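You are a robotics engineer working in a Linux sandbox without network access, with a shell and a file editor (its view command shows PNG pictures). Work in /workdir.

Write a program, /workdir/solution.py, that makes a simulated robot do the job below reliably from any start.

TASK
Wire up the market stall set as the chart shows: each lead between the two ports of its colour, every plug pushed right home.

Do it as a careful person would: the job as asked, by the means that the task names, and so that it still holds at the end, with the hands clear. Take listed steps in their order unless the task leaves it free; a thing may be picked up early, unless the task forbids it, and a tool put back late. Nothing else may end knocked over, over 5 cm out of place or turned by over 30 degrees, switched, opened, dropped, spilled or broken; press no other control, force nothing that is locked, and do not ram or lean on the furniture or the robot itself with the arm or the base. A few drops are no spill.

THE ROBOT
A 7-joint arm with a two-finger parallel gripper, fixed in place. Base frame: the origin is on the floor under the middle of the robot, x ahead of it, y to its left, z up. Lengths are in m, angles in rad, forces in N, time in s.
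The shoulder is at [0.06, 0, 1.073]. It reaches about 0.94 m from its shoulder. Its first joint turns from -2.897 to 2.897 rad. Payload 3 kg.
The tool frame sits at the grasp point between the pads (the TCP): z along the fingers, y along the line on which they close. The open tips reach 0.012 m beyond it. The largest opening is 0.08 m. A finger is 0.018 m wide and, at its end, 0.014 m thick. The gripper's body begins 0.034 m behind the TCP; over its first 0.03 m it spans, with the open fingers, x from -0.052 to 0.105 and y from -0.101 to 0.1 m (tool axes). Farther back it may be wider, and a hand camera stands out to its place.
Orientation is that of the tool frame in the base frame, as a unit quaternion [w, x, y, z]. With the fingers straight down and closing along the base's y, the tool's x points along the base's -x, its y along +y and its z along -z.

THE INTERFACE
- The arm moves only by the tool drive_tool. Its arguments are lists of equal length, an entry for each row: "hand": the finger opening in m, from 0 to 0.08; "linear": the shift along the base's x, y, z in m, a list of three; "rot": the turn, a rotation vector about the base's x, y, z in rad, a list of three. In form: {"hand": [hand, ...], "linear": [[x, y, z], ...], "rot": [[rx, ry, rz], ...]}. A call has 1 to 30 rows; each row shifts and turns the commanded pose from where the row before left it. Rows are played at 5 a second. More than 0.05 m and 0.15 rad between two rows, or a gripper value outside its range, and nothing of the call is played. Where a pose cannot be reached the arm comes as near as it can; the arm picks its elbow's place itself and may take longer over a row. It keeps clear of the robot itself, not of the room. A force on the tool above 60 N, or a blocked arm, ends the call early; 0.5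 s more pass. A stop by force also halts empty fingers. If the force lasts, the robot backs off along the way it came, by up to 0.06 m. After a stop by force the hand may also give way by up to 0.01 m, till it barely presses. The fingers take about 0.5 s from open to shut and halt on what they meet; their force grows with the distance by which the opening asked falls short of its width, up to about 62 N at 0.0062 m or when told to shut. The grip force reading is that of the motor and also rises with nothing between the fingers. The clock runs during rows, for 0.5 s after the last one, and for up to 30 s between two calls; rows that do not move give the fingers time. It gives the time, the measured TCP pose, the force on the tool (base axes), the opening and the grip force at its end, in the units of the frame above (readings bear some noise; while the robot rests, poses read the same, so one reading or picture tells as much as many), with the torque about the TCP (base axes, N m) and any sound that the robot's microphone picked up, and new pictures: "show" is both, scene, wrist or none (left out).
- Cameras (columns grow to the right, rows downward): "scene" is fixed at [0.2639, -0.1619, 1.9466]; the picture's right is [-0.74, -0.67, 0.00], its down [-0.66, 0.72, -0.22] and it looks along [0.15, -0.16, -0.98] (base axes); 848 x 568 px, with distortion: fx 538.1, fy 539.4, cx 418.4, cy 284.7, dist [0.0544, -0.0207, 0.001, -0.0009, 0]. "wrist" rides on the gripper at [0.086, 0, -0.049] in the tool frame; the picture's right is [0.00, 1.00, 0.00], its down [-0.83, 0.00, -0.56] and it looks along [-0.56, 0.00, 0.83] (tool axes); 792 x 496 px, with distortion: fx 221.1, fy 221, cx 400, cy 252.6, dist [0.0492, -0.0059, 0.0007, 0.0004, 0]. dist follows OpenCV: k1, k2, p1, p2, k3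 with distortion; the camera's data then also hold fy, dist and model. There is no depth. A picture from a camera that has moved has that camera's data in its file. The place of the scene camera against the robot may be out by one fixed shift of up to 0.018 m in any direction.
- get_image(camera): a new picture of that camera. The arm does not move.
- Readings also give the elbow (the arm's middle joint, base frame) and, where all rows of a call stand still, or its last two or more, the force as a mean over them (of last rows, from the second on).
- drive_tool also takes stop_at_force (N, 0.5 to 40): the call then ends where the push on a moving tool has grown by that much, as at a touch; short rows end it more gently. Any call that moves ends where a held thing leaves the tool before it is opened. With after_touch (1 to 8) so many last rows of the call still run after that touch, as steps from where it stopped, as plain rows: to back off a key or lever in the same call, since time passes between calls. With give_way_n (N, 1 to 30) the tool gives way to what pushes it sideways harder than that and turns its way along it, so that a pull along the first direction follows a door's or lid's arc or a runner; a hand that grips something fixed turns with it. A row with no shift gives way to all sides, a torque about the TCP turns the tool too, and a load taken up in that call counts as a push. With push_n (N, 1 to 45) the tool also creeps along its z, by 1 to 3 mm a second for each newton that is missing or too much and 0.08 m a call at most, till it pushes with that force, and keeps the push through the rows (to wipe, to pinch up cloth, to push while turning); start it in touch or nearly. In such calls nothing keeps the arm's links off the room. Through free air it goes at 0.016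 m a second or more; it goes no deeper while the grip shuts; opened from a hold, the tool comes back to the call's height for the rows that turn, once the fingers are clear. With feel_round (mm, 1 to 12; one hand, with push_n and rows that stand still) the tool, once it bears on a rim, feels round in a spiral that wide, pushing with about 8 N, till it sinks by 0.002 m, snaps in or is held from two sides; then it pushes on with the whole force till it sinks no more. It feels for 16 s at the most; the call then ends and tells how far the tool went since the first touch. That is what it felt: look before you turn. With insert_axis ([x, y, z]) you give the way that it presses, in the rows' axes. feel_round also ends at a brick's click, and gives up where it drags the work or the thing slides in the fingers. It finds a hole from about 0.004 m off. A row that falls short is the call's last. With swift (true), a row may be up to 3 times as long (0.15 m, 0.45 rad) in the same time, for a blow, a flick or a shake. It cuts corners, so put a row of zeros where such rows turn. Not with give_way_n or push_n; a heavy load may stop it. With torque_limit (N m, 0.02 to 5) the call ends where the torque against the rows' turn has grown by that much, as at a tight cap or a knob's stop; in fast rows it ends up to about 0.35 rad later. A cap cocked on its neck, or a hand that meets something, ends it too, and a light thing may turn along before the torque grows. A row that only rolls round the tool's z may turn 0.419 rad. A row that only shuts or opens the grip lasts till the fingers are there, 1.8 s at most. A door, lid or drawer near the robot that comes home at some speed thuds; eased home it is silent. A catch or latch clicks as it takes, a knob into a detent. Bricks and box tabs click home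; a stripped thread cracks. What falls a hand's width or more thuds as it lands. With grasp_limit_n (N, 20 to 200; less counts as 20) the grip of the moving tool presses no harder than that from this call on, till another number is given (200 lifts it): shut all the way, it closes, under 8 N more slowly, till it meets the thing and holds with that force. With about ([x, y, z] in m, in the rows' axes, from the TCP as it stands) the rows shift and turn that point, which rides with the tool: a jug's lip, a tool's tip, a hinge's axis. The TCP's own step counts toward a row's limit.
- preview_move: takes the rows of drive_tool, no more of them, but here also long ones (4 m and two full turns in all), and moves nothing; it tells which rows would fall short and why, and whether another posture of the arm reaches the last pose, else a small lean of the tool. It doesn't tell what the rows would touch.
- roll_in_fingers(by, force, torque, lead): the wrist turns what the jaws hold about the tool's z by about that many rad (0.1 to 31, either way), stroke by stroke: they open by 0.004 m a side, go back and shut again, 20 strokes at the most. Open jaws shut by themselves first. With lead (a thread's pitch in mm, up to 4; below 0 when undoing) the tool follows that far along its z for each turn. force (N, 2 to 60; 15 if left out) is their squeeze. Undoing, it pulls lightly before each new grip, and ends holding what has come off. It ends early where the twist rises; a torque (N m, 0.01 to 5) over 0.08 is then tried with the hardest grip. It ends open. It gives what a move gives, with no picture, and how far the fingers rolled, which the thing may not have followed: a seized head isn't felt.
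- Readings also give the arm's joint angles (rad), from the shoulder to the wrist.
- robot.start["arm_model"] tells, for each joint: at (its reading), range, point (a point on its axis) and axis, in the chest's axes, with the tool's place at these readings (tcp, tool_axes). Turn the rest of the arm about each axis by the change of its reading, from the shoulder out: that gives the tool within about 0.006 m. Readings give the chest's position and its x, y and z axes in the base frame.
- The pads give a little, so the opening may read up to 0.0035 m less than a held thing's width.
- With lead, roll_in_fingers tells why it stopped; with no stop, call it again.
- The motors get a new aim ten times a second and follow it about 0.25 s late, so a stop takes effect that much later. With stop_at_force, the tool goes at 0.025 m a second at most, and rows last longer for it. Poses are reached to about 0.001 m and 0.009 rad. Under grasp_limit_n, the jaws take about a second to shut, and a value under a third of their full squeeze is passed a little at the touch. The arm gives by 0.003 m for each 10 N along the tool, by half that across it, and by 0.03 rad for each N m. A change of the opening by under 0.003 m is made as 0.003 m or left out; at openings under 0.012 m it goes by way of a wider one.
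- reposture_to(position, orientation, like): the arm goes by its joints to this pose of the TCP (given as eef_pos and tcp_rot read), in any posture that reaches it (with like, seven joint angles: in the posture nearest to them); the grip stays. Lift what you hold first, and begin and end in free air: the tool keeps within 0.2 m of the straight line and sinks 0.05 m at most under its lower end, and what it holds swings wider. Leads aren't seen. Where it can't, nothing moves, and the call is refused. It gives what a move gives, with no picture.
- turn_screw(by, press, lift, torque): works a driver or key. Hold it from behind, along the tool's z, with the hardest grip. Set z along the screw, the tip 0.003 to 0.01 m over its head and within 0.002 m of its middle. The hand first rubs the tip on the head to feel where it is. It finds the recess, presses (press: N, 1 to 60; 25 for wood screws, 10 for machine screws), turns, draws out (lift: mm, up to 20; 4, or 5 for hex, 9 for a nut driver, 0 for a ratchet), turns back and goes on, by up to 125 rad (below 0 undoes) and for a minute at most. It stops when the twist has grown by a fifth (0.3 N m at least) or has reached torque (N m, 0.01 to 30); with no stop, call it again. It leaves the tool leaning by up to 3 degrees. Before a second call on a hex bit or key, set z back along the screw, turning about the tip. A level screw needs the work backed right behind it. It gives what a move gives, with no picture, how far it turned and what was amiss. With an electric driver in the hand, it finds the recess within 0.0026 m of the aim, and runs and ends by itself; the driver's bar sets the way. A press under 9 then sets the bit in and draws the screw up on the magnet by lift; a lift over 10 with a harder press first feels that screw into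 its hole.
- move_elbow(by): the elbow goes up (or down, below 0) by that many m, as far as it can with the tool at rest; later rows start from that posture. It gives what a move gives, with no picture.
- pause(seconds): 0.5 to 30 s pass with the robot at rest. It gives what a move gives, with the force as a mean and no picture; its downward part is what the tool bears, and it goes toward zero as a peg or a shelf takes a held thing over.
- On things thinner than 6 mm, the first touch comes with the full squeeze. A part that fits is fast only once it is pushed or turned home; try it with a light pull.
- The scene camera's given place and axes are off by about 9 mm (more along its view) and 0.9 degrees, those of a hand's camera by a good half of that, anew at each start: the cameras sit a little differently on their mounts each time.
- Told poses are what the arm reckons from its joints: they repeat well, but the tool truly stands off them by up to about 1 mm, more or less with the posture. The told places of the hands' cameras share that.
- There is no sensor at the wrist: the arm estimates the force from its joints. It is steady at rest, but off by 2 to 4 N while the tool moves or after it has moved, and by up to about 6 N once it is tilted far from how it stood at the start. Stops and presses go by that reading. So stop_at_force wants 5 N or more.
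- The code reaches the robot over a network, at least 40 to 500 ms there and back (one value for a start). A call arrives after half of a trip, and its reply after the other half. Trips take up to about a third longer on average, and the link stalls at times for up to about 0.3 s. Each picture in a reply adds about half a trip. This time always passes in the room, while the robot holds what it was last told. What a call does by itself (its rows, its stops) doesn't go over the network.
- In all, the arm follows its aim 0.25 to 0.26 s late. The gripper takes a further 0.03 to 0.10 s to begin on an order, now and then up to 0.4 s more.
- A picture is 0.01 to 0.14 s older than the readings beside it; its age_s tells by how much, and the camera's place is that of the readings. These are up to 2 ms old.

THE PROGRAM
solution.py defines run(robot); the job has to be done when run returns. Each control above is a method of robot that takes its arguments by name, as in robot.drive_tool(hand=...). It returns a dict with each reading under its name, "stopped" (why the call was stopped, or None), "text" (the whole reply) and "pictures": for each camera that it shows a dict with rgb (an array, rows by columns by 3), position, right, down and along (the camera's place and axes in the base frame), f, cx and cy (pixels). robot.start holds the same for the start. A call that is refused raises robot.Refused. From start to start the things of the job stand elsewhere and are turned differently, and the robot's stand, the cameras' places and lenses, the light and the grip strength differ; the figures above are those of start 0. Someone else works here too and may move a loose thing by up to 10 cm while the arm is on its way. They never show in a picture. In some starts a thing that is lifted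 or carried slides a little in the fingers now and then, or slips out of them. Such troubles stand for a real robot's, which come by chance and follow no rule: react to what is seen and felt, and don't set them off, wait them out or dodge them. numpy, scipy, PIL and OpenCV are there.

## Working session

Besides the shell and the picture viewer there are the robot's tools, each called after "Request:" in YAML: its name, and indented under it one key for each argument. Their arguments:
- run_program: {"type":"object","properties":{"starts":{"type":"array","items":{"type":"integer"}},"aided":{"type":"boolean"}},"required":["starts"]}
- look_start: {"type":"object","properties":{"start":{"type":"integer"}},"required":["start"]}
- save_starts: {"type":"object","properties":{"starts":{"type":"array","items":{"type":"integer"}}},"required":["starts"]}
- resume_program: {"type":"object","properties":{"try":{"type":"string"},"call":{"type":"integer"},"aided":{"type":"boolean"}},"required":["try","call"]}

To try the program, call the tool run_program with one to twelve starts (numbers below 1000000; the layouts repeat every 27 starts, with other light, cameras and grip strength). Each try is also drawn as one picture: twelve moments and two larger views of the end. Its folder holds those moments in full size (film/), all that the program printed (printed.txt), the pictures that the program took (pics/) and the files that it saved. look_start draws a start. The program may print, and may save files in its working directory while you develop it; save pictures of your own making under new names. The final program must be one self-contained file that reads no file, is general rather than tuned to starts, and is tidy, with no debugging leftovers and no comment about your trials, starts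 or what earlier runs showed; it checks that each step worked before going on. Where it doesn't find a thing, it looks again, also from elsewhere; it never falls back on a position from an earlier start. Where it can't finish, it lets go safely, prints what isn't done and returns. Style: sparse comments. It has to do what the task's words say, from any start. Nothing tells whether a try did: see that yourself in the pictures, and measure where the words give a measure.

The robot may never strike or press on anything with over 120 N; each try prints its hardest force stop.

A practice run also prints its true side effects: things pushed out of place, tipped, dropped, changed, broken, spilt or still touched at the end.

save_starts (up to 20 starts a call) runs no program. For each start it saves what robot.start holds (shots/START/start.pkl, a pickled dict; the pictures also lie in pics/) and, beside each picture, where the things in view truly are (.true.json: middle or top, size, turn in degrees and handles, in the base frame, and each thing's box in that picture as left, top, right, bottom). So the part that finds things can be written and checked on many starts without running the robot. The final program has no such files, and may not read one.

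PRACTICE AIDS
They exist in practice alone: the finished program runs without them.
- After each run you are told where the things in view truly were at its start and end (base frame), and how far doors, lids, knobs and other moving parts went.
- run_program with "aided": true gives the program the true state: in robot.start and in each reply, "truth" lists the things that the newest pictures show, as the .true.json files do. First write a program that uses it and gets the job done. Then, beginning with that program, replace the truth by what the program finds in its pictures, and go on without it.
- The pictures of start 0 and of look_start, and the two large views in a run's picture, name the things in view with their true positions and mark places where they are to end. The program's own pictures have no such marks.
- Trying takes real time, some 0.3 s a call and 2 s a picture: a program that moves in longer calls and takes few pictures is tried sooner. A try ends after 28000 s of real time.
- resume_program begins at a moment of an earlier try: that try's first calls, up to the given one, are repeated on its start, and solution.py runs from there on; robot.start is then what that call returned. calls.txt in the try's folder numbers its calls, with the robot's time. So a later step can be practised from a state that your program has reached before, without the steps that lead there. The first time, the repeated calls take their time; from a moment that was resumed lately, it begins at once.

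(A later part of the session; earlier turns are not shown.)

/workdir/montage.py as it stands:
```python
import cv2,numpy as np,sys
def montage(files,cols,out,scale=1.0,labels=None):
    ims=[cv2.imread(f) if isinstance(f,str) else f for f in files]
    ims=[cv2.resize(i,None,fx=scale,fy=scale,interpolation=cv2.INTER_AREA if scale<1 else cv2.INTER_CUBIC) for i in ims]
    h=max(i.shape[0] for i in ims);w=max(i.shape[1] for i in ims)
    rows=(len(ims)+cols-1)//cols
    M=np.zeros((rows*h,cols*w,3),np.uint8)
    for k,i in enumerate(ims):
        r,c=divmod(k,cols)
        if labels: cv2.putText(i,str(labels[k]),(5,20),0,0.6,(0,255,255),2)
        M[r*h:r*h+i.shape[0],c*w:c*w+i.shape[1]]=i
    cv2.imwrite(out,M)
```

View /workdir/viz/a.png

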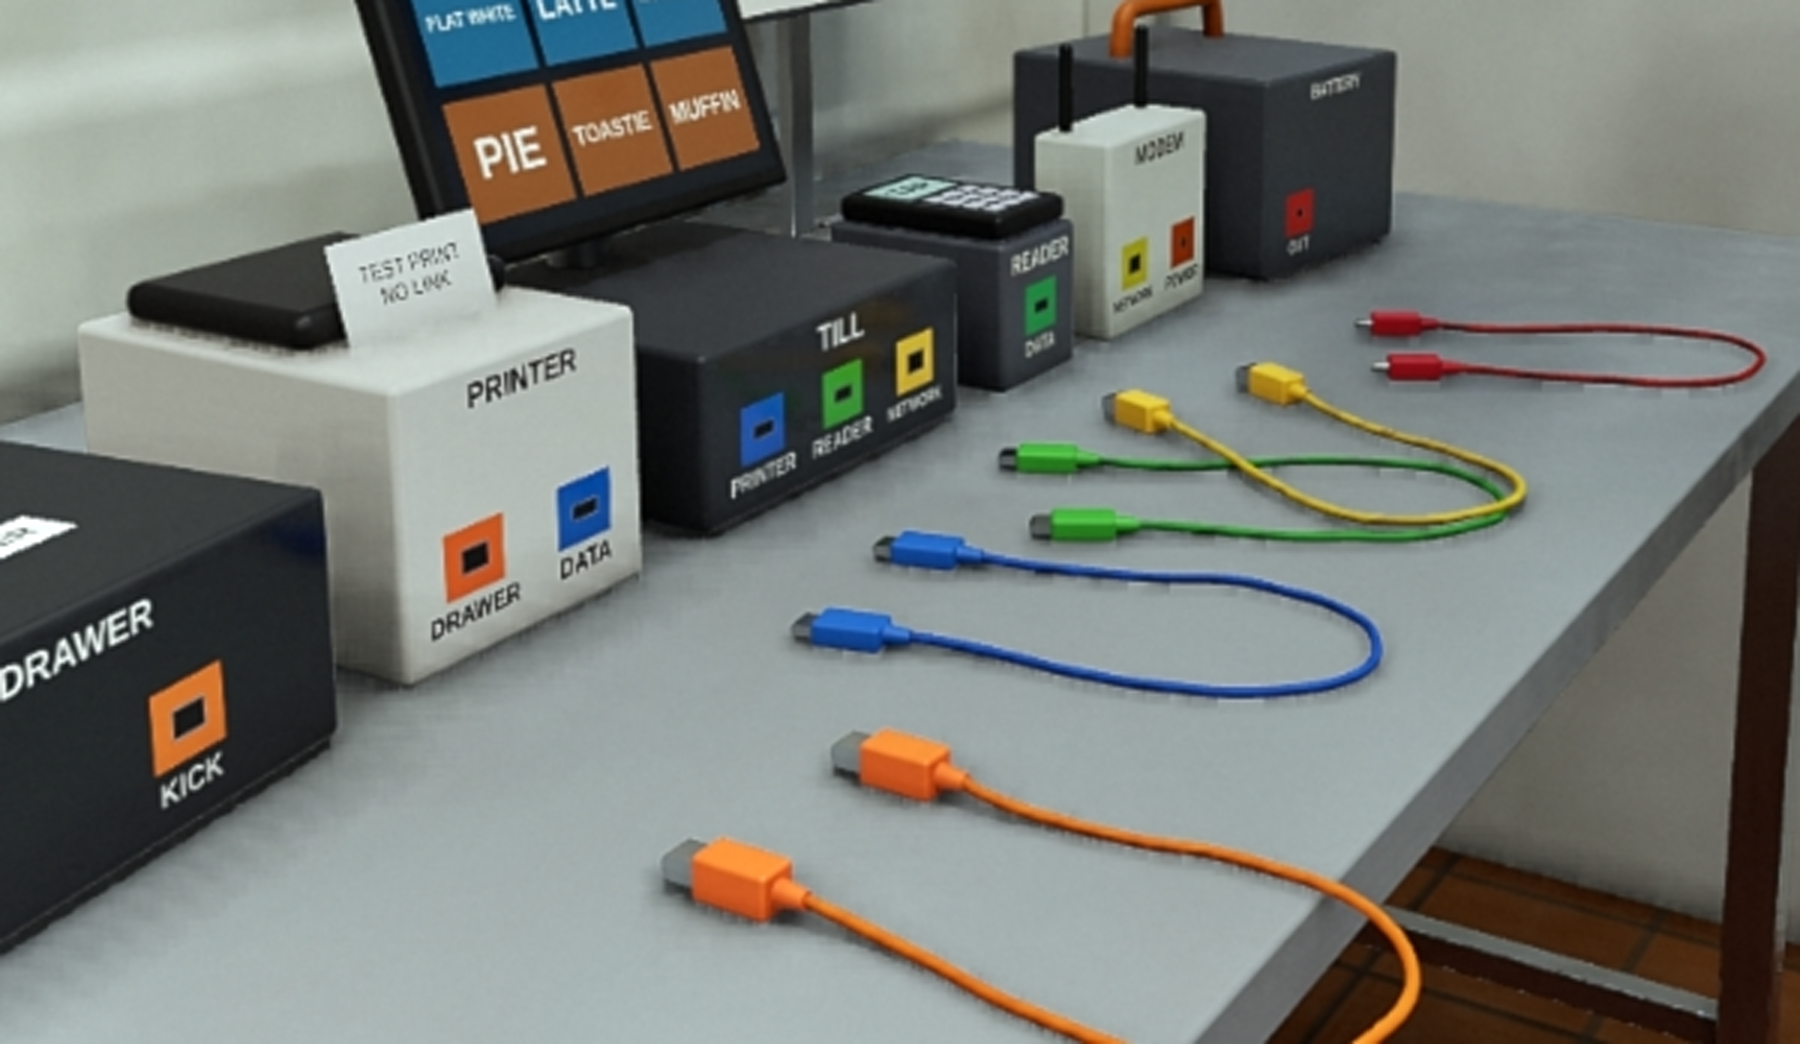

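```bash
cd /workdir; cat > base.py <<'E'
import numpy as np, cv2, pickle, time
from scipy.spatial.transform import Rotation as Rot
UP=np.array([0,0,1.])
def heading(a): return np.array([np.cos(a),np.sin(a),0.])
def tool_R(yaw,tilt):
    f=heading(yaw); z=f*np.sin(tilt)-UP*np.cos(tilt); y=np.cross(UP,f)
    return np.column_stack([np.cross(y,z),y,z])
class Arm:
    def __init__(s,robot):
        s.r=robot; s.take(robot.start); s.cp=s.p.copy(); s.cR=s.R.copy(); s.hand=min(0.08,robot.start['gripper_width']); s.log=[]
    def take(s,d):
        s.d=d; s.p=np.array(d['eef_pos']); q=d['tcp_rot']; s.R=Rot.from_quat([*q[1:],q[0]]).as_matrix(); return d
    def move(s,p=None,R=None,hand=None,step=0.045,still=0,show=None,**kw):
        p=s.cp if p is None else np.array(p,float); R=s.cR if R is None else R
        if hand is not None: s.hand=hand
        dp=p-s.cp; rv=Rot.from_matrix(R@s.cR.T).as_rotvec()
        n=max(1,int(np.ceil(max(np.linalg.norm(dp)/step,np.linalg.norm(rv)/0.14))))
        rows=[(dp/n,rv/n)]*n+[(np.zeros(3),np.zeros(3))]*still
        while rows:
            c,rows=rows[:30],rows[30:]
            k=dict(kw)
            if show and not rows: k['show']=show
            d=s.take(s.r.drive_tool(hand=[s.hand]*len(c),linear=[a.tolist() for a,b in c],rot=[b.tolist() for a,b in c],**k))
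            if d['stopped']: break
        s.cp,s.cR=p,R
        if d['stopped'] or 'push_n' in kw: s.cp,s.cR=s.p.copy(),s.R.copy()
        print('mv t=%.1f'%d['time'],np.round(s.p,4),'err',np.round((s.p-p)*1e3,1),np.round(Rot.from_matrix(s.R@R.T).as_rotvec(),4),'F',d['wrist_force'],'w',d['gripper_width'],d['grip_force'],d['stopped'])
        if show: s.log.append({k:v for k,v in d.items()})
        return d
    def save(s): pickle.dump(s.log,open('log.pkl','wb'))
E
cat base.py > solution.py; cat >> solution.py <<'E'
def run(robot):
    a=Arm(robot)
    sc=robot.start['pictures']['scene']
    p=sc['position']+sc['along']*0.42; p[2]-=0.04
    print(p,sc['along'])
    yaw=np.arctan2(sc['along'][1],sc['along'][0])+np.pi/2
    d=a.move(p,tool_R(yaw,0),show='both',still=2); print(d['text'])
    a.move(p,tool_R(yaw+np.pi/2,0),show='both',still=2,hand=0.03)
    a.move(hand=0.015,show='both',still=2)
    a.move(hand=0.0,show='both',still=2)
    a.move([0.6,0.3,0.9],tool_R(0,0),hand=0.04,show='wrist',still=2)
    a.move([0.59,0.37,0.79],tool_R(np.radians(-14),0),show='wrist',still=2)
    a.move([0.65,0.27,0.79],tool_R(0,-0.5),show='wrist',still=2)
    for y in (0.45,0.3,0.15,0,-0.15):
        a.move([0.65,y,0.82],tool_R(0,0.4),hand=0.08,show='wrist',still=2)
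    a.save()
E
```

```text
(no output)
```

Request:
run_program:
  starts: [23]
  aided: true

```text
start 23: the program ran to its end; ended at 31 s after 12 calls; force stops 0; side effects: none; picture: runs/004_start23/film.png
truly, at the start (base frame, m): orange lead middle [0.484, 0.441, 0.734]; orange plug middle [0.611, 0.454, 0.74], turned -104.0 degrees; orange plug middle [0.59, 0.37, 0.74], turned -104.0 degrees; blue lead middle [0.531, 0.223, 0.735]; blue plug middle [0.649, 0.267, 0.737], turned -90.0 degrees; blue plug middle [0.65, 0.181, 0.737], turned -90.0 degrees; green lead middle [0.503, 0.058, 0.735]; green plug middle [0.596, 0.132, 0.737], turned -74.0 degrees; green plug middle [0.637, 0.053, 0.737], turned -79.0 degrees; yellow lead middle [0.49, 0.021, 0.737]; yellow plug middle [0.611, -0.02, 0.74], turned -128.0 degrees; yellow plug middle [0.557, -0.087, 0.74], turned -127.0 degrees; red lead middle [0.39, -0.216, 0.735]; red plug middle [0.493, -0.143, 0.738], turned -75.0 degrees; red plug middle [0.515, -0.226, 0.738], turned -75.0 degrees; battery pack middle [0.674, -0.416, 0.816], turned -111.0 degrees
truly, at the end (base frame, m): orange lead middle [0.484, 0.441, 0.734]; orange plug middle [0.611, 0.454, 0.74], turned -104.0 degrees; orange plug middle [0.59, 0.37, 0.74], turned -104.0 degrees; blue lead middle [0.531, 0.223, 0.735]; blue plug middle [0.649, 0.267, 0.737], turned -90.0 degrees; blue plug middle [0.65, 0.181, 0.737], turned -90.0 degrees; green lead middle [0.503, 0.058, 0.735]; green plug middle [0.596, 0.132, 0.737], turned -74.0 degrees; green plug middle [0.637, 0.053, 0.737], turned -79.0 degrees; yellow lead middle [0.49, 0.021, 0.737]; yellow plug middle [0.611, -0.02, 0.74], turned -128.0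 degrees; yellow plug middle [0.557, -0.087, 0.74], turned -127.0 degrees; red lead middle [0.39, -0.216, 0.735]; red plug middle [0.493, -0.143, 0.738], turned -75.0 degrees; red plug middle [0.515, -0.226, 0.738], turned -75.0 degrees; stall till middle [0.813, 0.07, 0.861], turned -103.0 degrees
[0.442994 0.639354 0.950926] [ 0.2657 -0.9363 -0.2297]
mv t=4.8 [0.4429 0.6385 0.9494] err [-0.1 -0.9 -1.5] [-0.0025  0.0037 -0.0018] F [0.0, 0.1, -1.1] w 0.0799 0.1 None
time: 4.8
eef_pos: [0.4429, 0.6385, 0.9494]
tcp_rot: [-0.002, -0.137, 0.991, -0.001]
wrist_force: [0.0, 0.1, -1.1]
mean force: [0.22, 0.39, -0.29]
wrist_torque: [-0.06, 0.01, 0.02]
gripper_width: 0.0799
grip_force: 0.1
joint angles: [0.901, 0.757, 0.187, 1.267, -0.14, 1.134, 0.82]
elbow: [0.2191, 0.226, 1.2471]
joints allow a turn about the tool's z of: [1.396, -4.712]
chest position: [-0.0001, -0.0001, 1.0728]
chest axes: [[1.0, 0.0001, 0.0], [-0.0001, 1.0, 0.0], [0.0, 0.0, 1.0]]
mv t=8.6 [0.4424 0.6387 0.9496] err [-0.6 -0.7 -1.3] [-0.0016  0.0012  0.0001] F [0.2, 1.6, -0.2] w 0.0298 0.2 None
mv t=10.3 [0.4424 0.6387 0.9495] err [-0.6 -0.7 -1.4] [-0.0016  0.0012 -0.0027] F [0.2, 1.4, -0.4] w 0.0149 0.1 None
mv t=12.0 [0.4424 0.6387 0.9495] err [-0.6 -0.7 -1.4] [-0.0016  0.0012 -0.0027] F [0.0, 1.3, -0.6] w 0.0 50.3 None
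mv t=16.1 [0.5996 0.2998 0.8992] err [-0.4 -0.2 -0.8] [0.002 0.    0.004] F [1.3, 0.5, -0.9] w 0.0401 0.1 None
mv t=17.9 [0.5898 0.3699 0.7895] err [-0.2 -0.1 -0.5] [ 0.0005  0.004  -0.0001] F [0.2, 0.6, -0.3] w 0.0401 0.0 None
mv t=20.0 [0.6495 0.2694 0.7894] err [-0.5 -0.6 -0.6] [-0.0005  0.0011 -0.0019] F [-0.9, 0.8, 0.5] w 0.0401 0.0 None
mv t=22.6 [0.6496 0.4501 0.8195] err [-0.4  0.1 -0.5] [-0.0004  0.0032  0.002 ] F [2.2, -0.1, -0.7] w 0.0799 0.0 None
mv t=24.6 [0.6497 0.2992 0.8196] err [-0.3 -0.8 -0.4] [ 0.     -0.0007  0.    ] F [1.4, 1.2, -0.9] w 0.0799 0.1 None
mv t=26.6 [0.649  0.1496 0.8197] err [-1.  -0.4 -0.3] [ 0.     -0.0007  0.    ] F [0.8, 0.6, -1.1] w 0.0799 0.1 None
mv t=28.6 [ 6.496e-01 -5.000e-04  8.195e-01] err [-0.4 -0.5 -0.5] [0.     0.0013 0.    ] F [1.8, 0.5, -1.1] w 0.0799 0.1 None
mv t=30.6 [ 0.6453 -0.139   0.8189] err [-4.7 11.  -1.1] [ 0.0047  0.0115 -0.0031] F [-15.1, 26.3, 3.2] w 0.078 0.0 None
```

```bash
cd /workdir; ls -R runs/004_start23 | head -70; python3 -c "
from montage import *
import pickle
L=pickle.load(open('runs/004_start23/log.pkl','rb'))
montage([d['pictures']['scene']['rgb'][:,:,::-1].copy() for d in L[:4]],2,'viz/a.png')
montage([d['pictures']['wrist']['rgb'][:,:,::-1].copy() for d in [L[2],L[4],L[5],L[6],L[8],L[10]]],2,'viz/b.png',1.2)
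"
```

```text
runs/004_start23:
calls.txt
film
film.png
log.pkl
pics
printed.txt
solution.py

runs/004_start23/film:
00_0s.png
01_5s.png
02_5s.png
03_9s.png
04_10s.png
05_12s.png
06_12s.png
07_18s.png
08_25s.png
09_31s.png
10_31s.png
11_31s.png

runs/004_start23/pics:
000_scene.json
000_scene.png
000_wrist.json
000_wrist.png
001_scene.json
001_scene.png
001_wrist.json
001_wrist.png
002_scene.json
002_scene.png
002_wrist.json
002_wrist.png
003_scene.json
003_scene.png
003_wrist.json
003_wrist.png
004_scene.json
004_scene.png
004_wrist.json
004_wrist.png
005_wrist.json
005_wrist.png
006_wrist.json
006_wrist.png
008_wrist.json
008_wrist.png
009_wrist.json
009_wrist.png
010_wrist.json
010_wrist.png
012_wrist.json
012_wrist.png
013_wrist.json
013_wrist.png
014_wrist.json
014_wrist.png
```

View /workdir/viz/a.png

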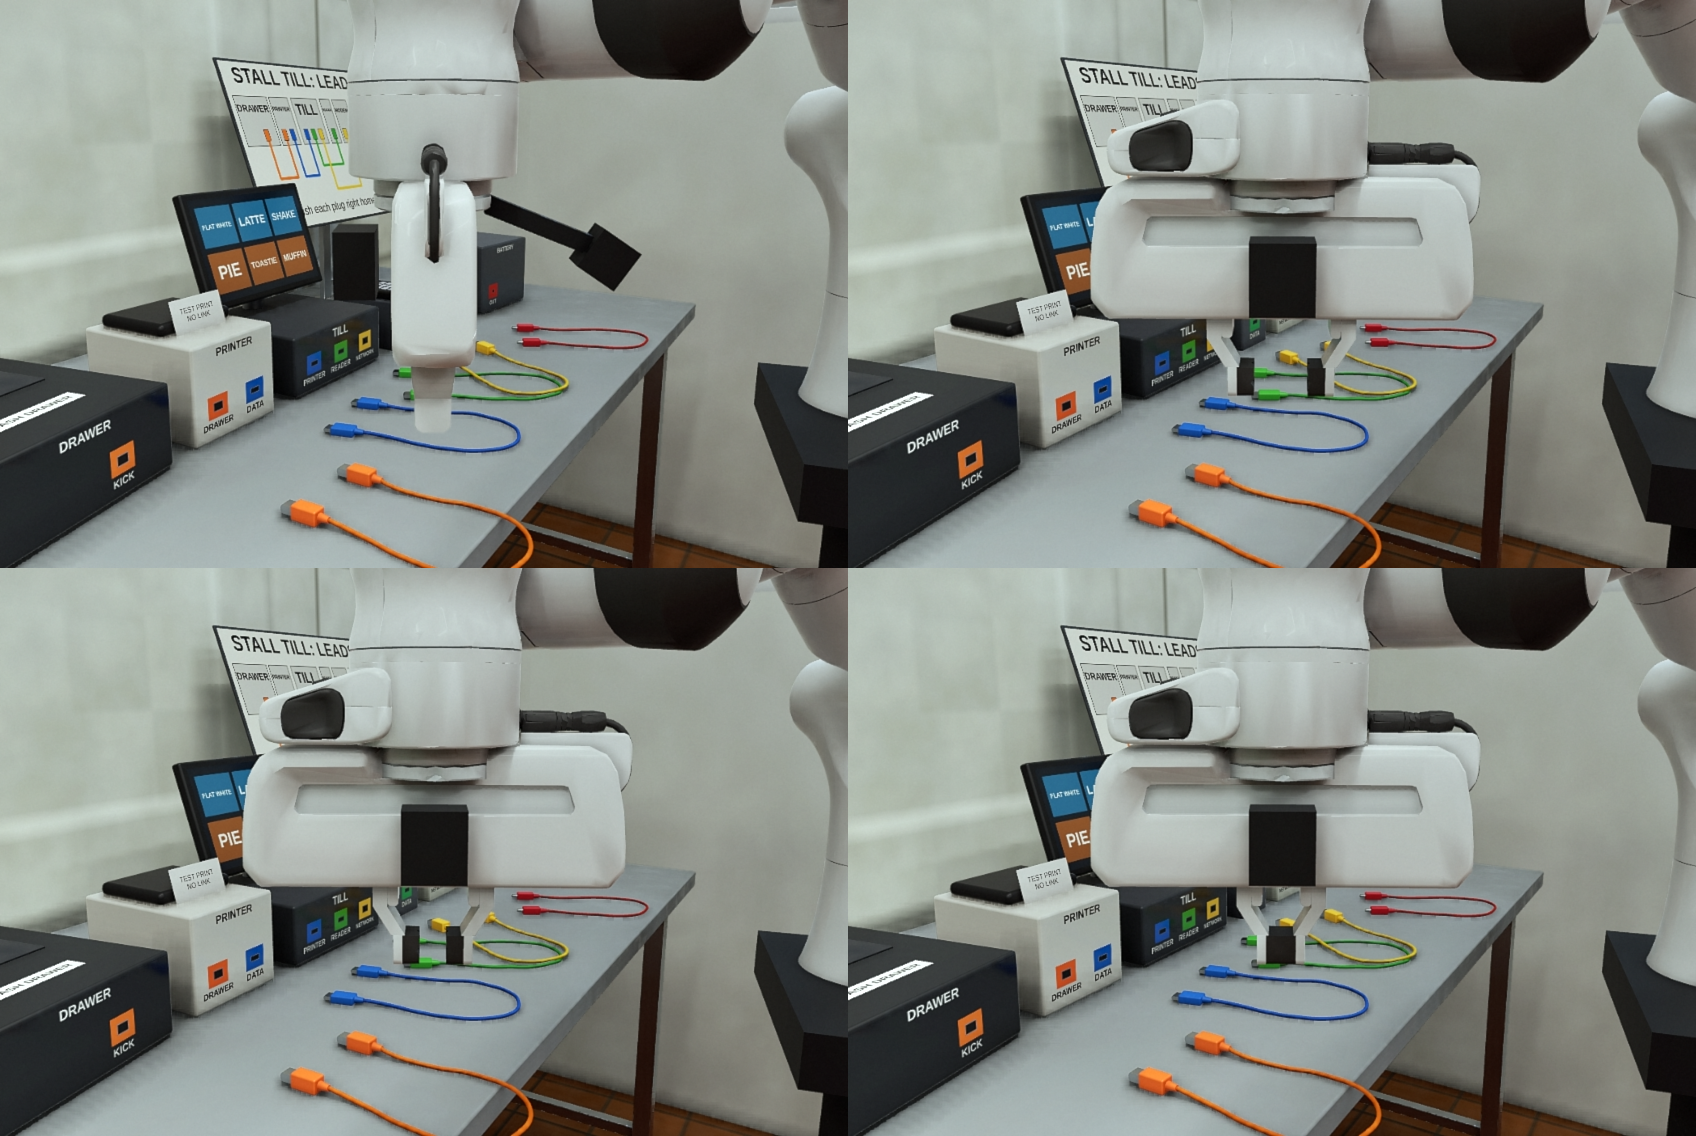

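View /workdir/viz/b.png

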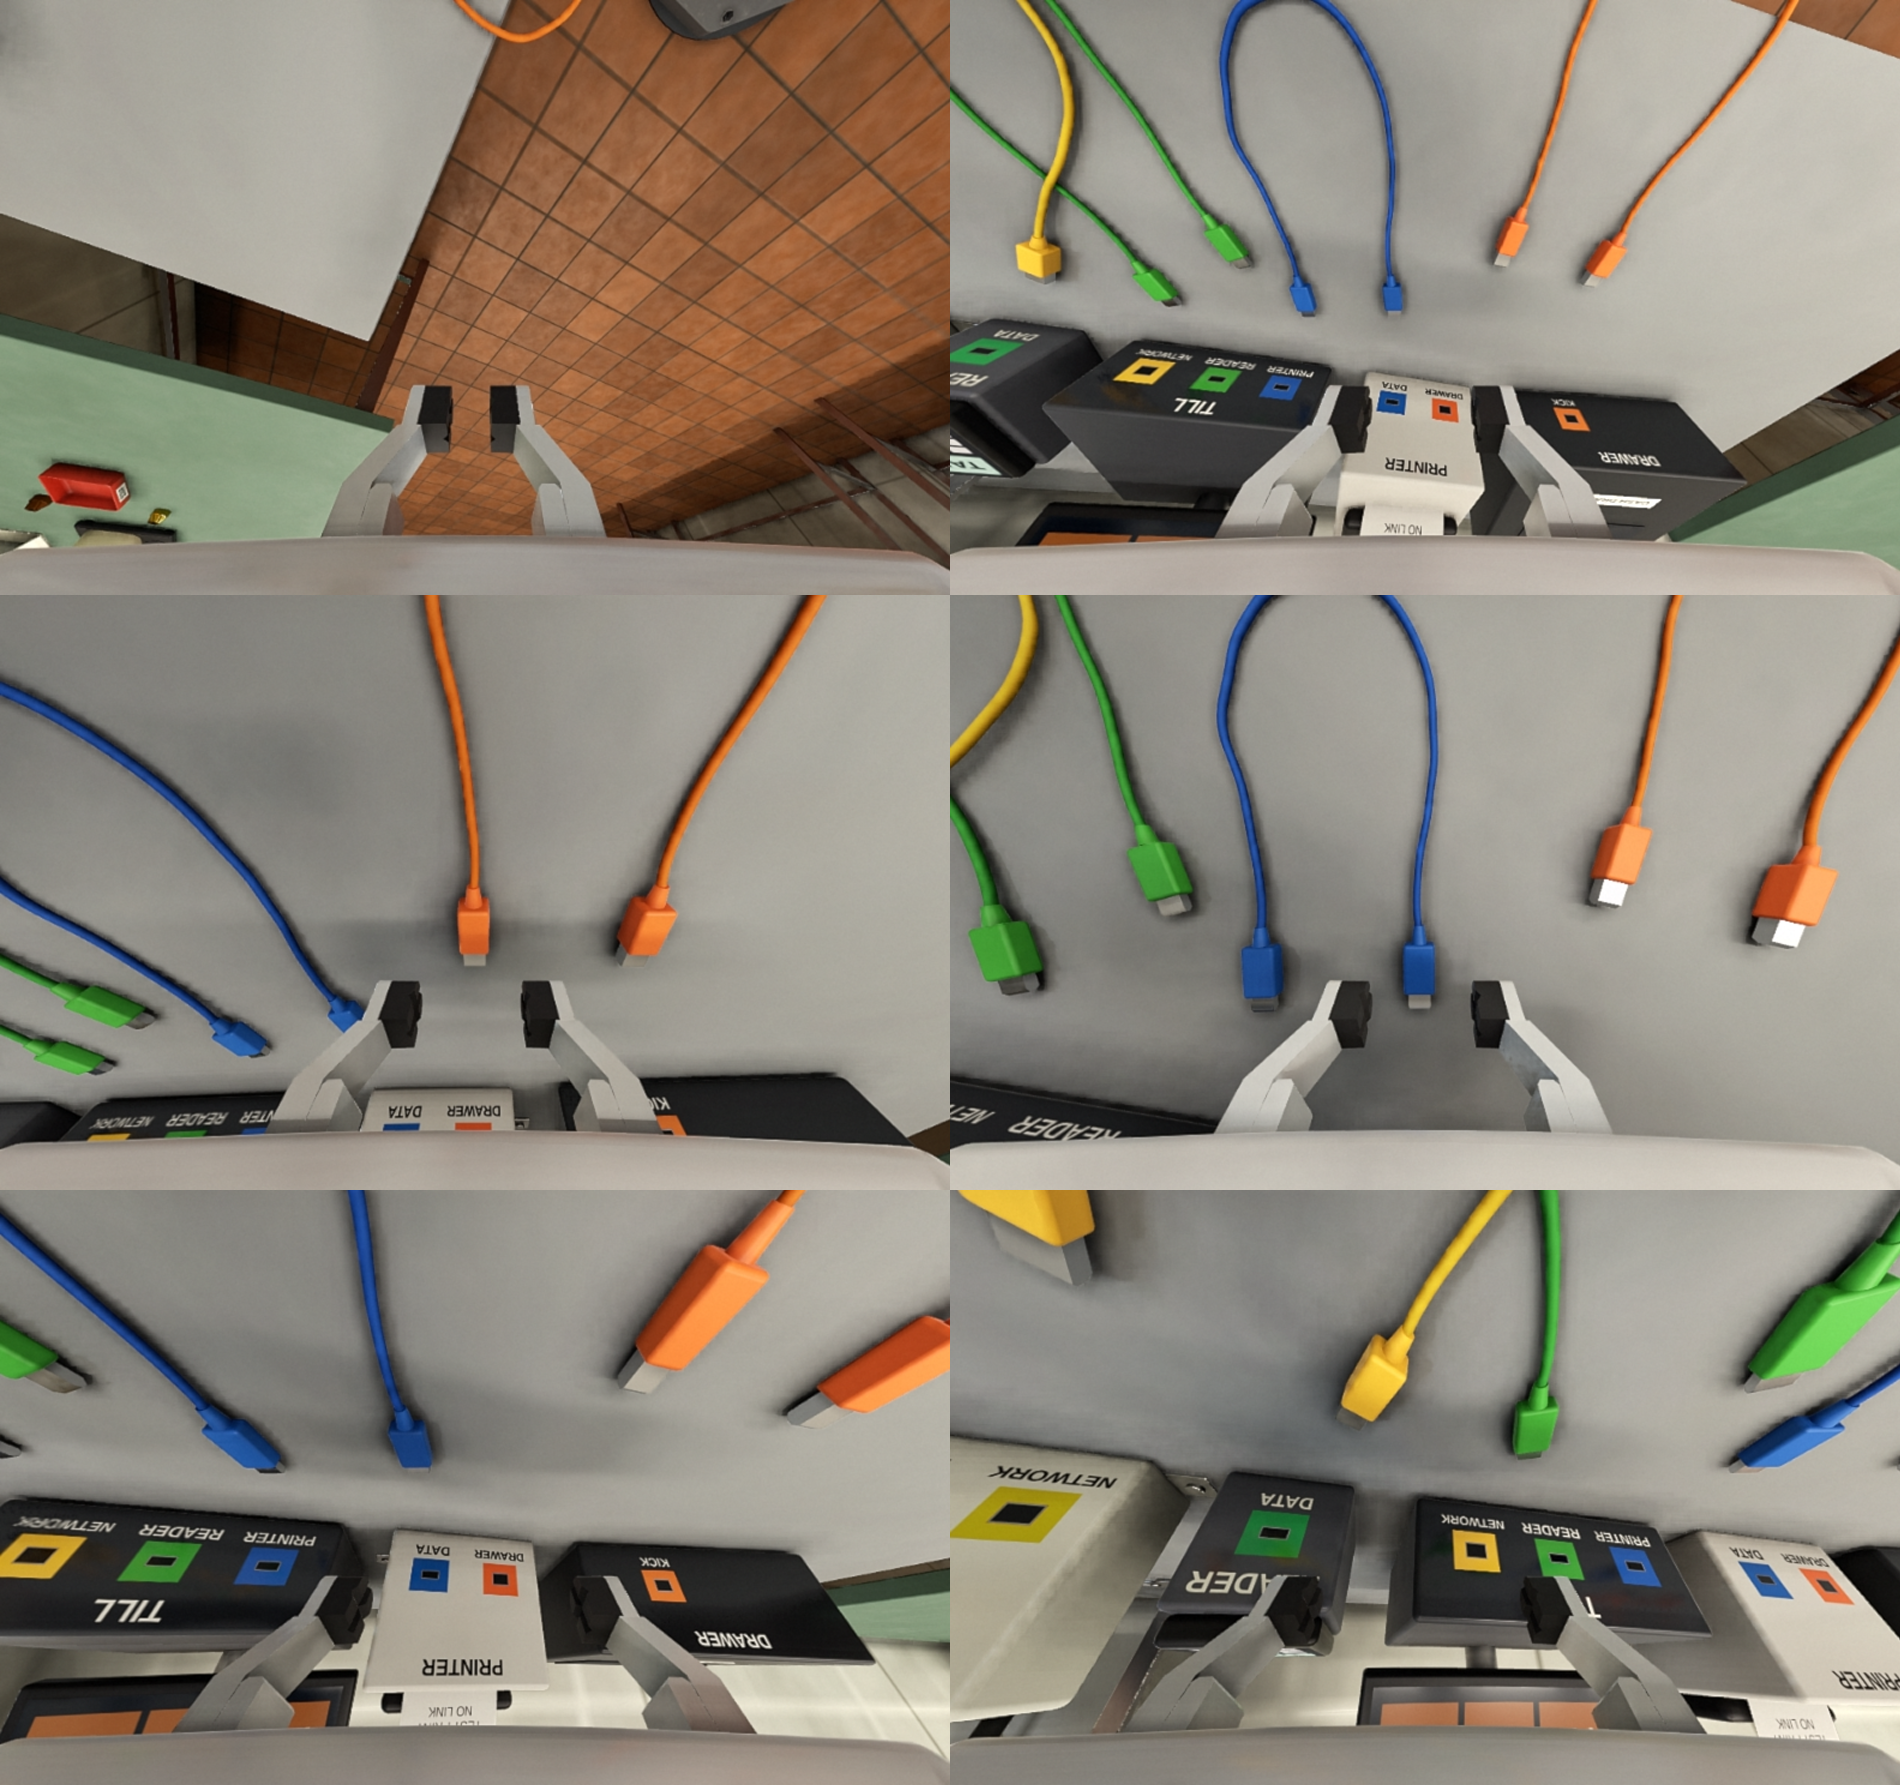

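```bash
cd /workdir; cat > m1.py <<'E'
import pickle,numpy as np,cv2
from base import *
L=pickle.load(open('runs/004_start23/log.pkl','rb'))
def ray(p,uv):
    K=np.array([[p['f'],0,p['cx']],[0,p.get('fy',p['f']),p['cy']],[0,0,1]])
    n=cv2.undistortPoints(np.array(uv,float).reshape(-1,1,2),K,np.array(p['dist'])).reshape(2)
    return p['right']*n[0]+p['down']*n[1]+p['along']
d=L[0];p=d['pictures']['scene'];q=d['tcp_rot'];R=Rot.from_quat([*q[1:],q[0]]).as_matrix();t=np.array(d['eef_pos'])
o=R.T@(p['position']-t);print(o)
for n,uv,y in [('tipL',(415,431),.054),('tipR',(451,431),.054),('box FB',(332,299),.016),('box BB',(377,299),.016),('box FT',(331,232),.016),('cam low',(614,290),.012),('cam back',(641,255),.012),('cam front',(570,259),.012),('body L',(392,350),.1),('body R',(476,350),.1),('flange L',(349,172),0),('flange R',(518,170),0)]:
    r=R.T@ray(p,uv);print(n,np.round((o+r*(y-o[1])/r[1])*1e3,1))
for d in L[:6]:
    p=d['pictures']['wrist'];q=d['tcp_rot'];R=Rot.from_quat([*q[1:],q[0]]).as_matrix();t=np.array(d['eef_pos'])
    print(R.T@(p['position']-t),R.T@p['along'],p['along'],p['f'],p['fy'],p['cx'],p['cy'],p['dist'])
print(L[0].keys())
for s in range(12):
    p=pickle.load(open(f'shots/{s}/start.pkl','rb'))['pictures']['wrist'];print(p['f'],p['fy'],p['cx'],p['cy'],p['dist'])
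print([t for t in L[10]['truth'] if 'lead' not in t['name']])
from montage import *
montage([L[10]['pictures']['wrist']['rgb'][220:380,200:520,::-1].copy(),L[6]['pictures']['wrist']['rgb'][190:350,360:680,::-1].copy(),L[2]['pictures']['wrist']['rgb'][290:450,240:560,::-1].copy(),L[11]['pictures']['wrist']['rgb'][220:380,100:420,::-1].copy()],2,'viz/a.png',3)
E
python3 m1.py
```

```text
[ 0.00098298  0.40937102 -0.13858376]
tipL [-2.  54.  21.5]
tipR [16.1 54.  21.6]
box FB [-46.5  16.  -37.5]
box BB [-22.4  16.  -37.4]
box FT [-45.9  16.  -73.7]
cam low [105.3  12.  -40.9]
cam back [118.5  12.  -60. ]
cam front [ 81.  12. -58.]
body L [-11.3 100.  -36.4]
body R [ 24.7 100.  -36.3]
flange L [ -37.1    0.  -103.5]
flange R [  53.5    0.  -104.2]
[ 0.08630566 -0.00032145 -0.04903458] [-5.63176651e-01 -7.26918884e-04  8.26424595e-01] [ 0.5392  0.15   -0.8288] 221.1 221.0 400.0 252.6 [ 0.0492 -0.0059  0.0007  0.0004  0.    ]
[ 8.64723618e-02 -2.81181591e-05 -4.87958999e-02] [-0.56345391 -0.00505791  0.82621434] [-0.15    0.5421 -0.8269] 221.1 221.0 400.0 252.6 [ 0.0492 -0.0059  0.0007  0.0004  0.    ]
[ 0.08644493 -0.00017383 -0.04889595] [-0.56331386 -0.0036466   0.82621537] [-0.1498  0.542  -0.8269] 221.1 221.0 400.0 252.6 [ 0.0492 -0.0059  0.0007  0.0004  0.    ]
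[ 0.08644493 -0.00017383 -0.04889595] [-0.56331386 -0.0036466   0.82621537] [-0.1498  0.542  -0.8269] 221.1 221.0 400.0 252.6 [ 0.0492 -0.0059  0.0007  0.0004  0.    ]
[ 0.08650191 -0.0002564  -0.04880096] [-5.63905786e-01 -5.07214464e-04  8.25802893e-01] [ 0.5639  0.0034 -0.8258] 221.1 221.0 400.0 252.6 [ 0.0492 -0.0059  0.0007  0.0004  0.    ]
[ 0.0865123  -0.00022457 -0.04865697] [-5.62838089e-01 -4.73568167e-04  8.26573337e-01] [ 0.5427 -0.1363 -0.8288] 221.1 221.0 400.0 252.6 [ 0.0492 -0.0059  0.0007  0.0004  0.    ]
dict_keys(['stopped', 'text', 'time', 'eef_pos', 'tcp_rot', 'wrist_force', 'mean force', 'wrist_torque', 'gripper_width', 'grip_force', 'joint angles', 'elbow', "joints allow a turn about the tool's z of", 'chest position', 'chest axes', 'truth', 'pictures'])
221.1 221.0 400.0 252.6 [ 0.0492 -0.0059  0.0007  0.0004  0.    ]
221.1 221.0 400.0 252.6 [ 0.0492 -0.0059  0.0007  0.0004  0.    ]
221.1 221.0 400.0 252.6 [ 0.0492 -0.0059  0.0007  0.0004  0.    ]
221.1 221.0 400.0 252.6 [ 0.0492 -0.0059  0.0007  0.0004  0.    ]
221.1 221.0 400.0 252.6 [ 0.0492 -0.0059  0.0007  0.0004  0.    ]
221.1 221.0 400.0 252.6 [ 0.0492 -0.0059  0.0007  0.0004  0.    ]
221.1 221.0 400.0 252.6 [ 0.0492 -0.0059  0.0007  0.0004  0.    ]
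221.1 221.0 400.0 252.6 [ 0.0492 -0.0059  0.0007  0.0004  0.    ]
221.1 221.0 400.0 252.6 [ 0.0492 -0.0059  0.0007  0.0004  0.    ]
221.1 221.0 400.0 252.6 [ 0.0492 -0.0059  0.0007  0.0004  0.    ]
221.1 221.0 400.0 252.6 [ 0.0492 -0.0059  0.0007  0.0004  0.    ]
221.1 221.0 400.0 252.6 [ 0.0492 -0.0059  0.0007  0.0004  0.    ]
[{'name': 'orange plug', 'centre': [0.611, 0.454, 0.74], 'size': [0.015, 0.015, 0.051], 'yaw': -104.0, 'tilt': 90, 'foot_top_z': [0.732, 0.747]}, {'name': 'orange plug', 'centre': [0.59, 0.37, 0.74], 'size': [0.015, 0.015, 0.051], 'yaw': -104.0, 'tilt': 90, 'foot_top_z': [0.732, 0.747]}, {'name': 'blue plug', 'centre': [0.649, 0.267, 0.737], 'size': [0.017, 0.01, 0.047], 'yaw': -90.0, 'tilt': 90, 'foot_top_z': [0.732, 0.742]}, {'name': 'blue plug', 'centre': [0.65, 0.181, 0.737], 'size': [0.017, 0.01, 0.047], 'yaw': -90.0, 'tilt': 90, 'foot_top_z': [0.732, 0.742]}, {'name': 'green plug', 'centre': [0.596, 0.132, 0.737], 'size': [0.017, 0.01, 0.047], 'yaw': -74.0, 'tilt': 90, 'foot_top_z': [0.732, 0.742]}, {'name': 'green plug', 'centre': [0.637, 0.053, 0.737], 'size': [0.017, 0.01, 0.047], 'yaw': -79.0, 'tilt': 90, 'foot_top_z': [0.732, 0.742]}, {'name': 'yellow plug', 'centre': [0.611, -0.02, 0.74], 'size': [0.015, 0.015, 0.051], 'yaw': -128.0, 'tilt': 88, 'foot_top_z': [0.732, 0.748]}, {'name': 'yellow plug', 'centre': [0.557, -0.087, 0.74], 'size': [0.015, 0.015, 0.051], 'yaw': -127.0, 'tilt': 90, 'foot_top_z': [0.732, 0.747]}, {'name': 'red plug', 'centre': [0.493, -0.143, 0.738], 'size': [0.012, 0.012, 0.048], 'yaw': -75.0, 'tilt': 90, 'foot_top_z': [0.732, 0.744]}, {'name': 'red plug', 'centre': [0.515, -0.226, 0.738], 'size': [0.012, 0.012, 0.048], 'yaw': -75.0, 'tilt': 90, 'foot_top_z': [0.732, 0.744]}, {'name': 'stall till', 'centre': [0.813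, 0.07, 0.861], 'size': [0.24, 0.181, 0.258], 'yaw': -103.0, 'tilt': 0, 'foot_top_z': [0.732, 0.99]}]
```

View /workdir/viz/a.png

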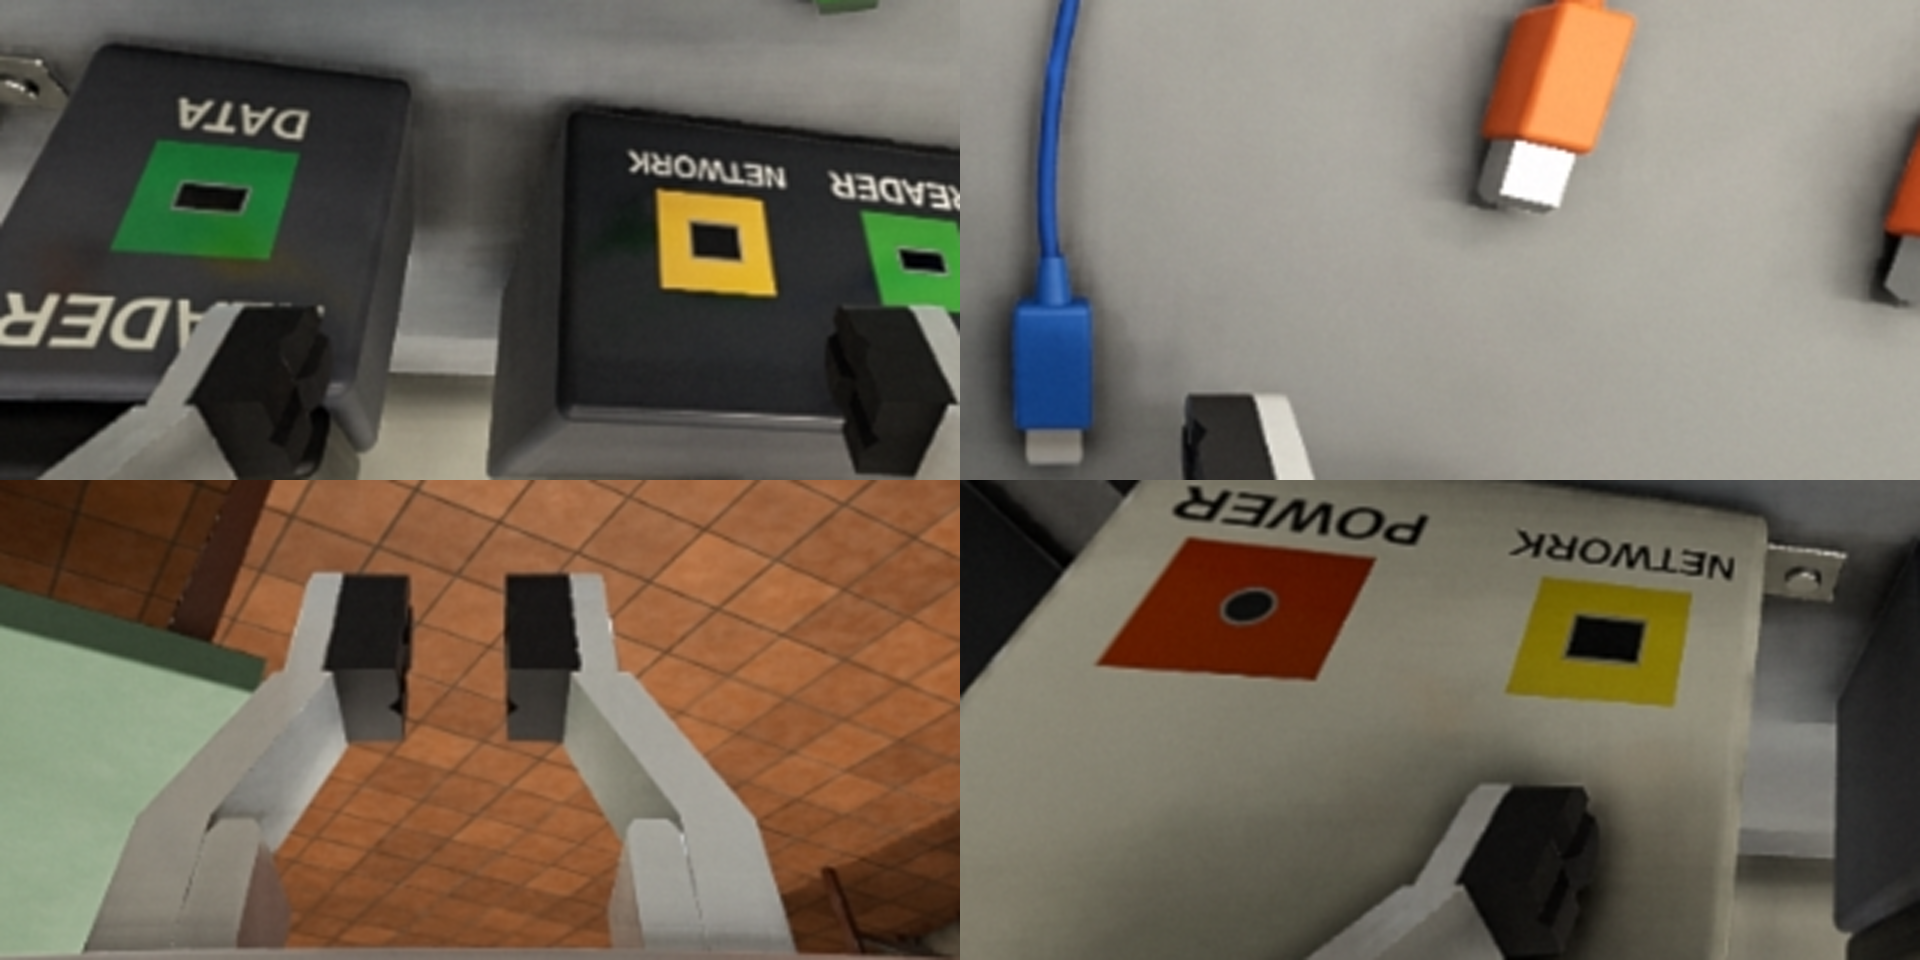

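```bash
cd /workdir; cat > m2.py <<'E'
import pickle,numpy as np,cv2,json
for s in range(40):
    p=pickle.load(open(f'shots/{s}/start.pkl','rb'))['pictures']['wrist']
    rgb=p['rgb'].astype(np.float32)
    T=json.load(open(f'shots/{s}/pics/000_wrist.true.json'))['things']
    tab=np.median(np.concatenate([rgb[max(0,t['box'][1]):t['box'][3],max(0,t['box'][0]):t['box'][2]].reshape(-1,3) for t in T if 'plug' in t['name']]),0)
    hsv=cv2.cvtColor(rgb/255,cv2.COLOR_RGB2HSV)
    g=np.median(rgb[(hsv[...,1]<0.25)&(hsv[...,2]>0.3)],0)
    hsv=cv2.cvtColor(rgb/g,cv2.COLOR_RGB2HSV)
    o=[]
    for c in ['red','orange','yellow','green','blue']:
        px=[hsv[max(0,t['box'][1]):t['box'][3],max(0,t['box'][0]):t['box'][2]].reshape(-1,3) for t in T if t['name']==c+' plug']
        if not px: o.append(' '*14);continue
        px=np.concatenate(px);px=px[px[:,1]>0.45];px[:,0]=(px[:,0]+40)%360-40
        o.append('%4.0f %.2f %.2f'%tuple(np.median(px,0)) if len(px) else ' '*14)
    print('%2d'%s,g.astype(int),'|'.join(o))
E
python3 m2.py; python3 -c "
from montage import *
s=[1,3,7,8,11,12,14,15,19,20,22,25]
montage([f'shots/{i}/pics/000_wrist.png' for i in s],3,f'viz/a.png',0.7,s)"
```

```text
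 0 [165 160 161]   -3 0.76 0.93|  21 0.68 1.15|  45 0.69 1.16| 112 0.62 0.92| 216 0.72 0.91
 1 [169 165 170]   -6 0.74 1.07|  17 0.65 1.24|  43 0.64 1.38| 110 0.58 1.01| 216 0.65 1.02
 2 [178 175 163]    3 0.73 0.98|  24 0.74 1.09|  52 0.61 1.28| 118 0.57 1.05| 220 0.74 1.12
 3 [140 149 149]    0 0.78 0.95|  20 0.66 1.25|  44 0.68 1.30| 117 0.54 0.95| 221 0.68 1.03
 4 [176 163 176]    1 0.78 1.01|  19 0.74 1.03|  48 0.69 1.30| 118 0.59 1.01| 219 0.72 1.07
 5 [163 191 186]   -1 0.74 0.93|  22 0.66 1.24|  43 0.69 1.22| 119 0.55 0.91| 220 0.72 0.89
 6 [160 156 150]    5 0.69 1.06|  24 0.73 1.02|  49 0.63 1.30| 122 0.50 1.03| 223 0.64 1.12
 7 [140 134 128]    7 0.78 0.94|  23 0.72 0.99|  48 0.67 1.26| 119 0.51 1.04| 224 0.64 1.02
 8 [191 171 159]   -3 0.75 0.95|  26 0.61 1.28|  45 0.61 1.17| 112 0.58 1.05| 217 0.67 1.01
 9 [150 146 156]    3 0.81 1.08|  24 0.80 1.27|  50 0.68 1.51| 120 0.58 1.17| 220 0.74 1.25
10 [168 177 176]    3 0.71 0.95|  23 0.75 1.04|  48 0.66 1.21| 117 0.56 0.99| 219 0.68 1.04Traceback (most recent call last):
  File "/workdir/m2.py", line 6, in <module>
    tab=np.median(np.concatenate([rgb[max(0,t['box'][1]):t['box'][3],max(0,t['box'][0]):t['box'][2]].reshape(-1,3) for t in T if 'plug' in t['name']]),0)
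                                            ~^^^^^^^
KeyError: 'box'
```

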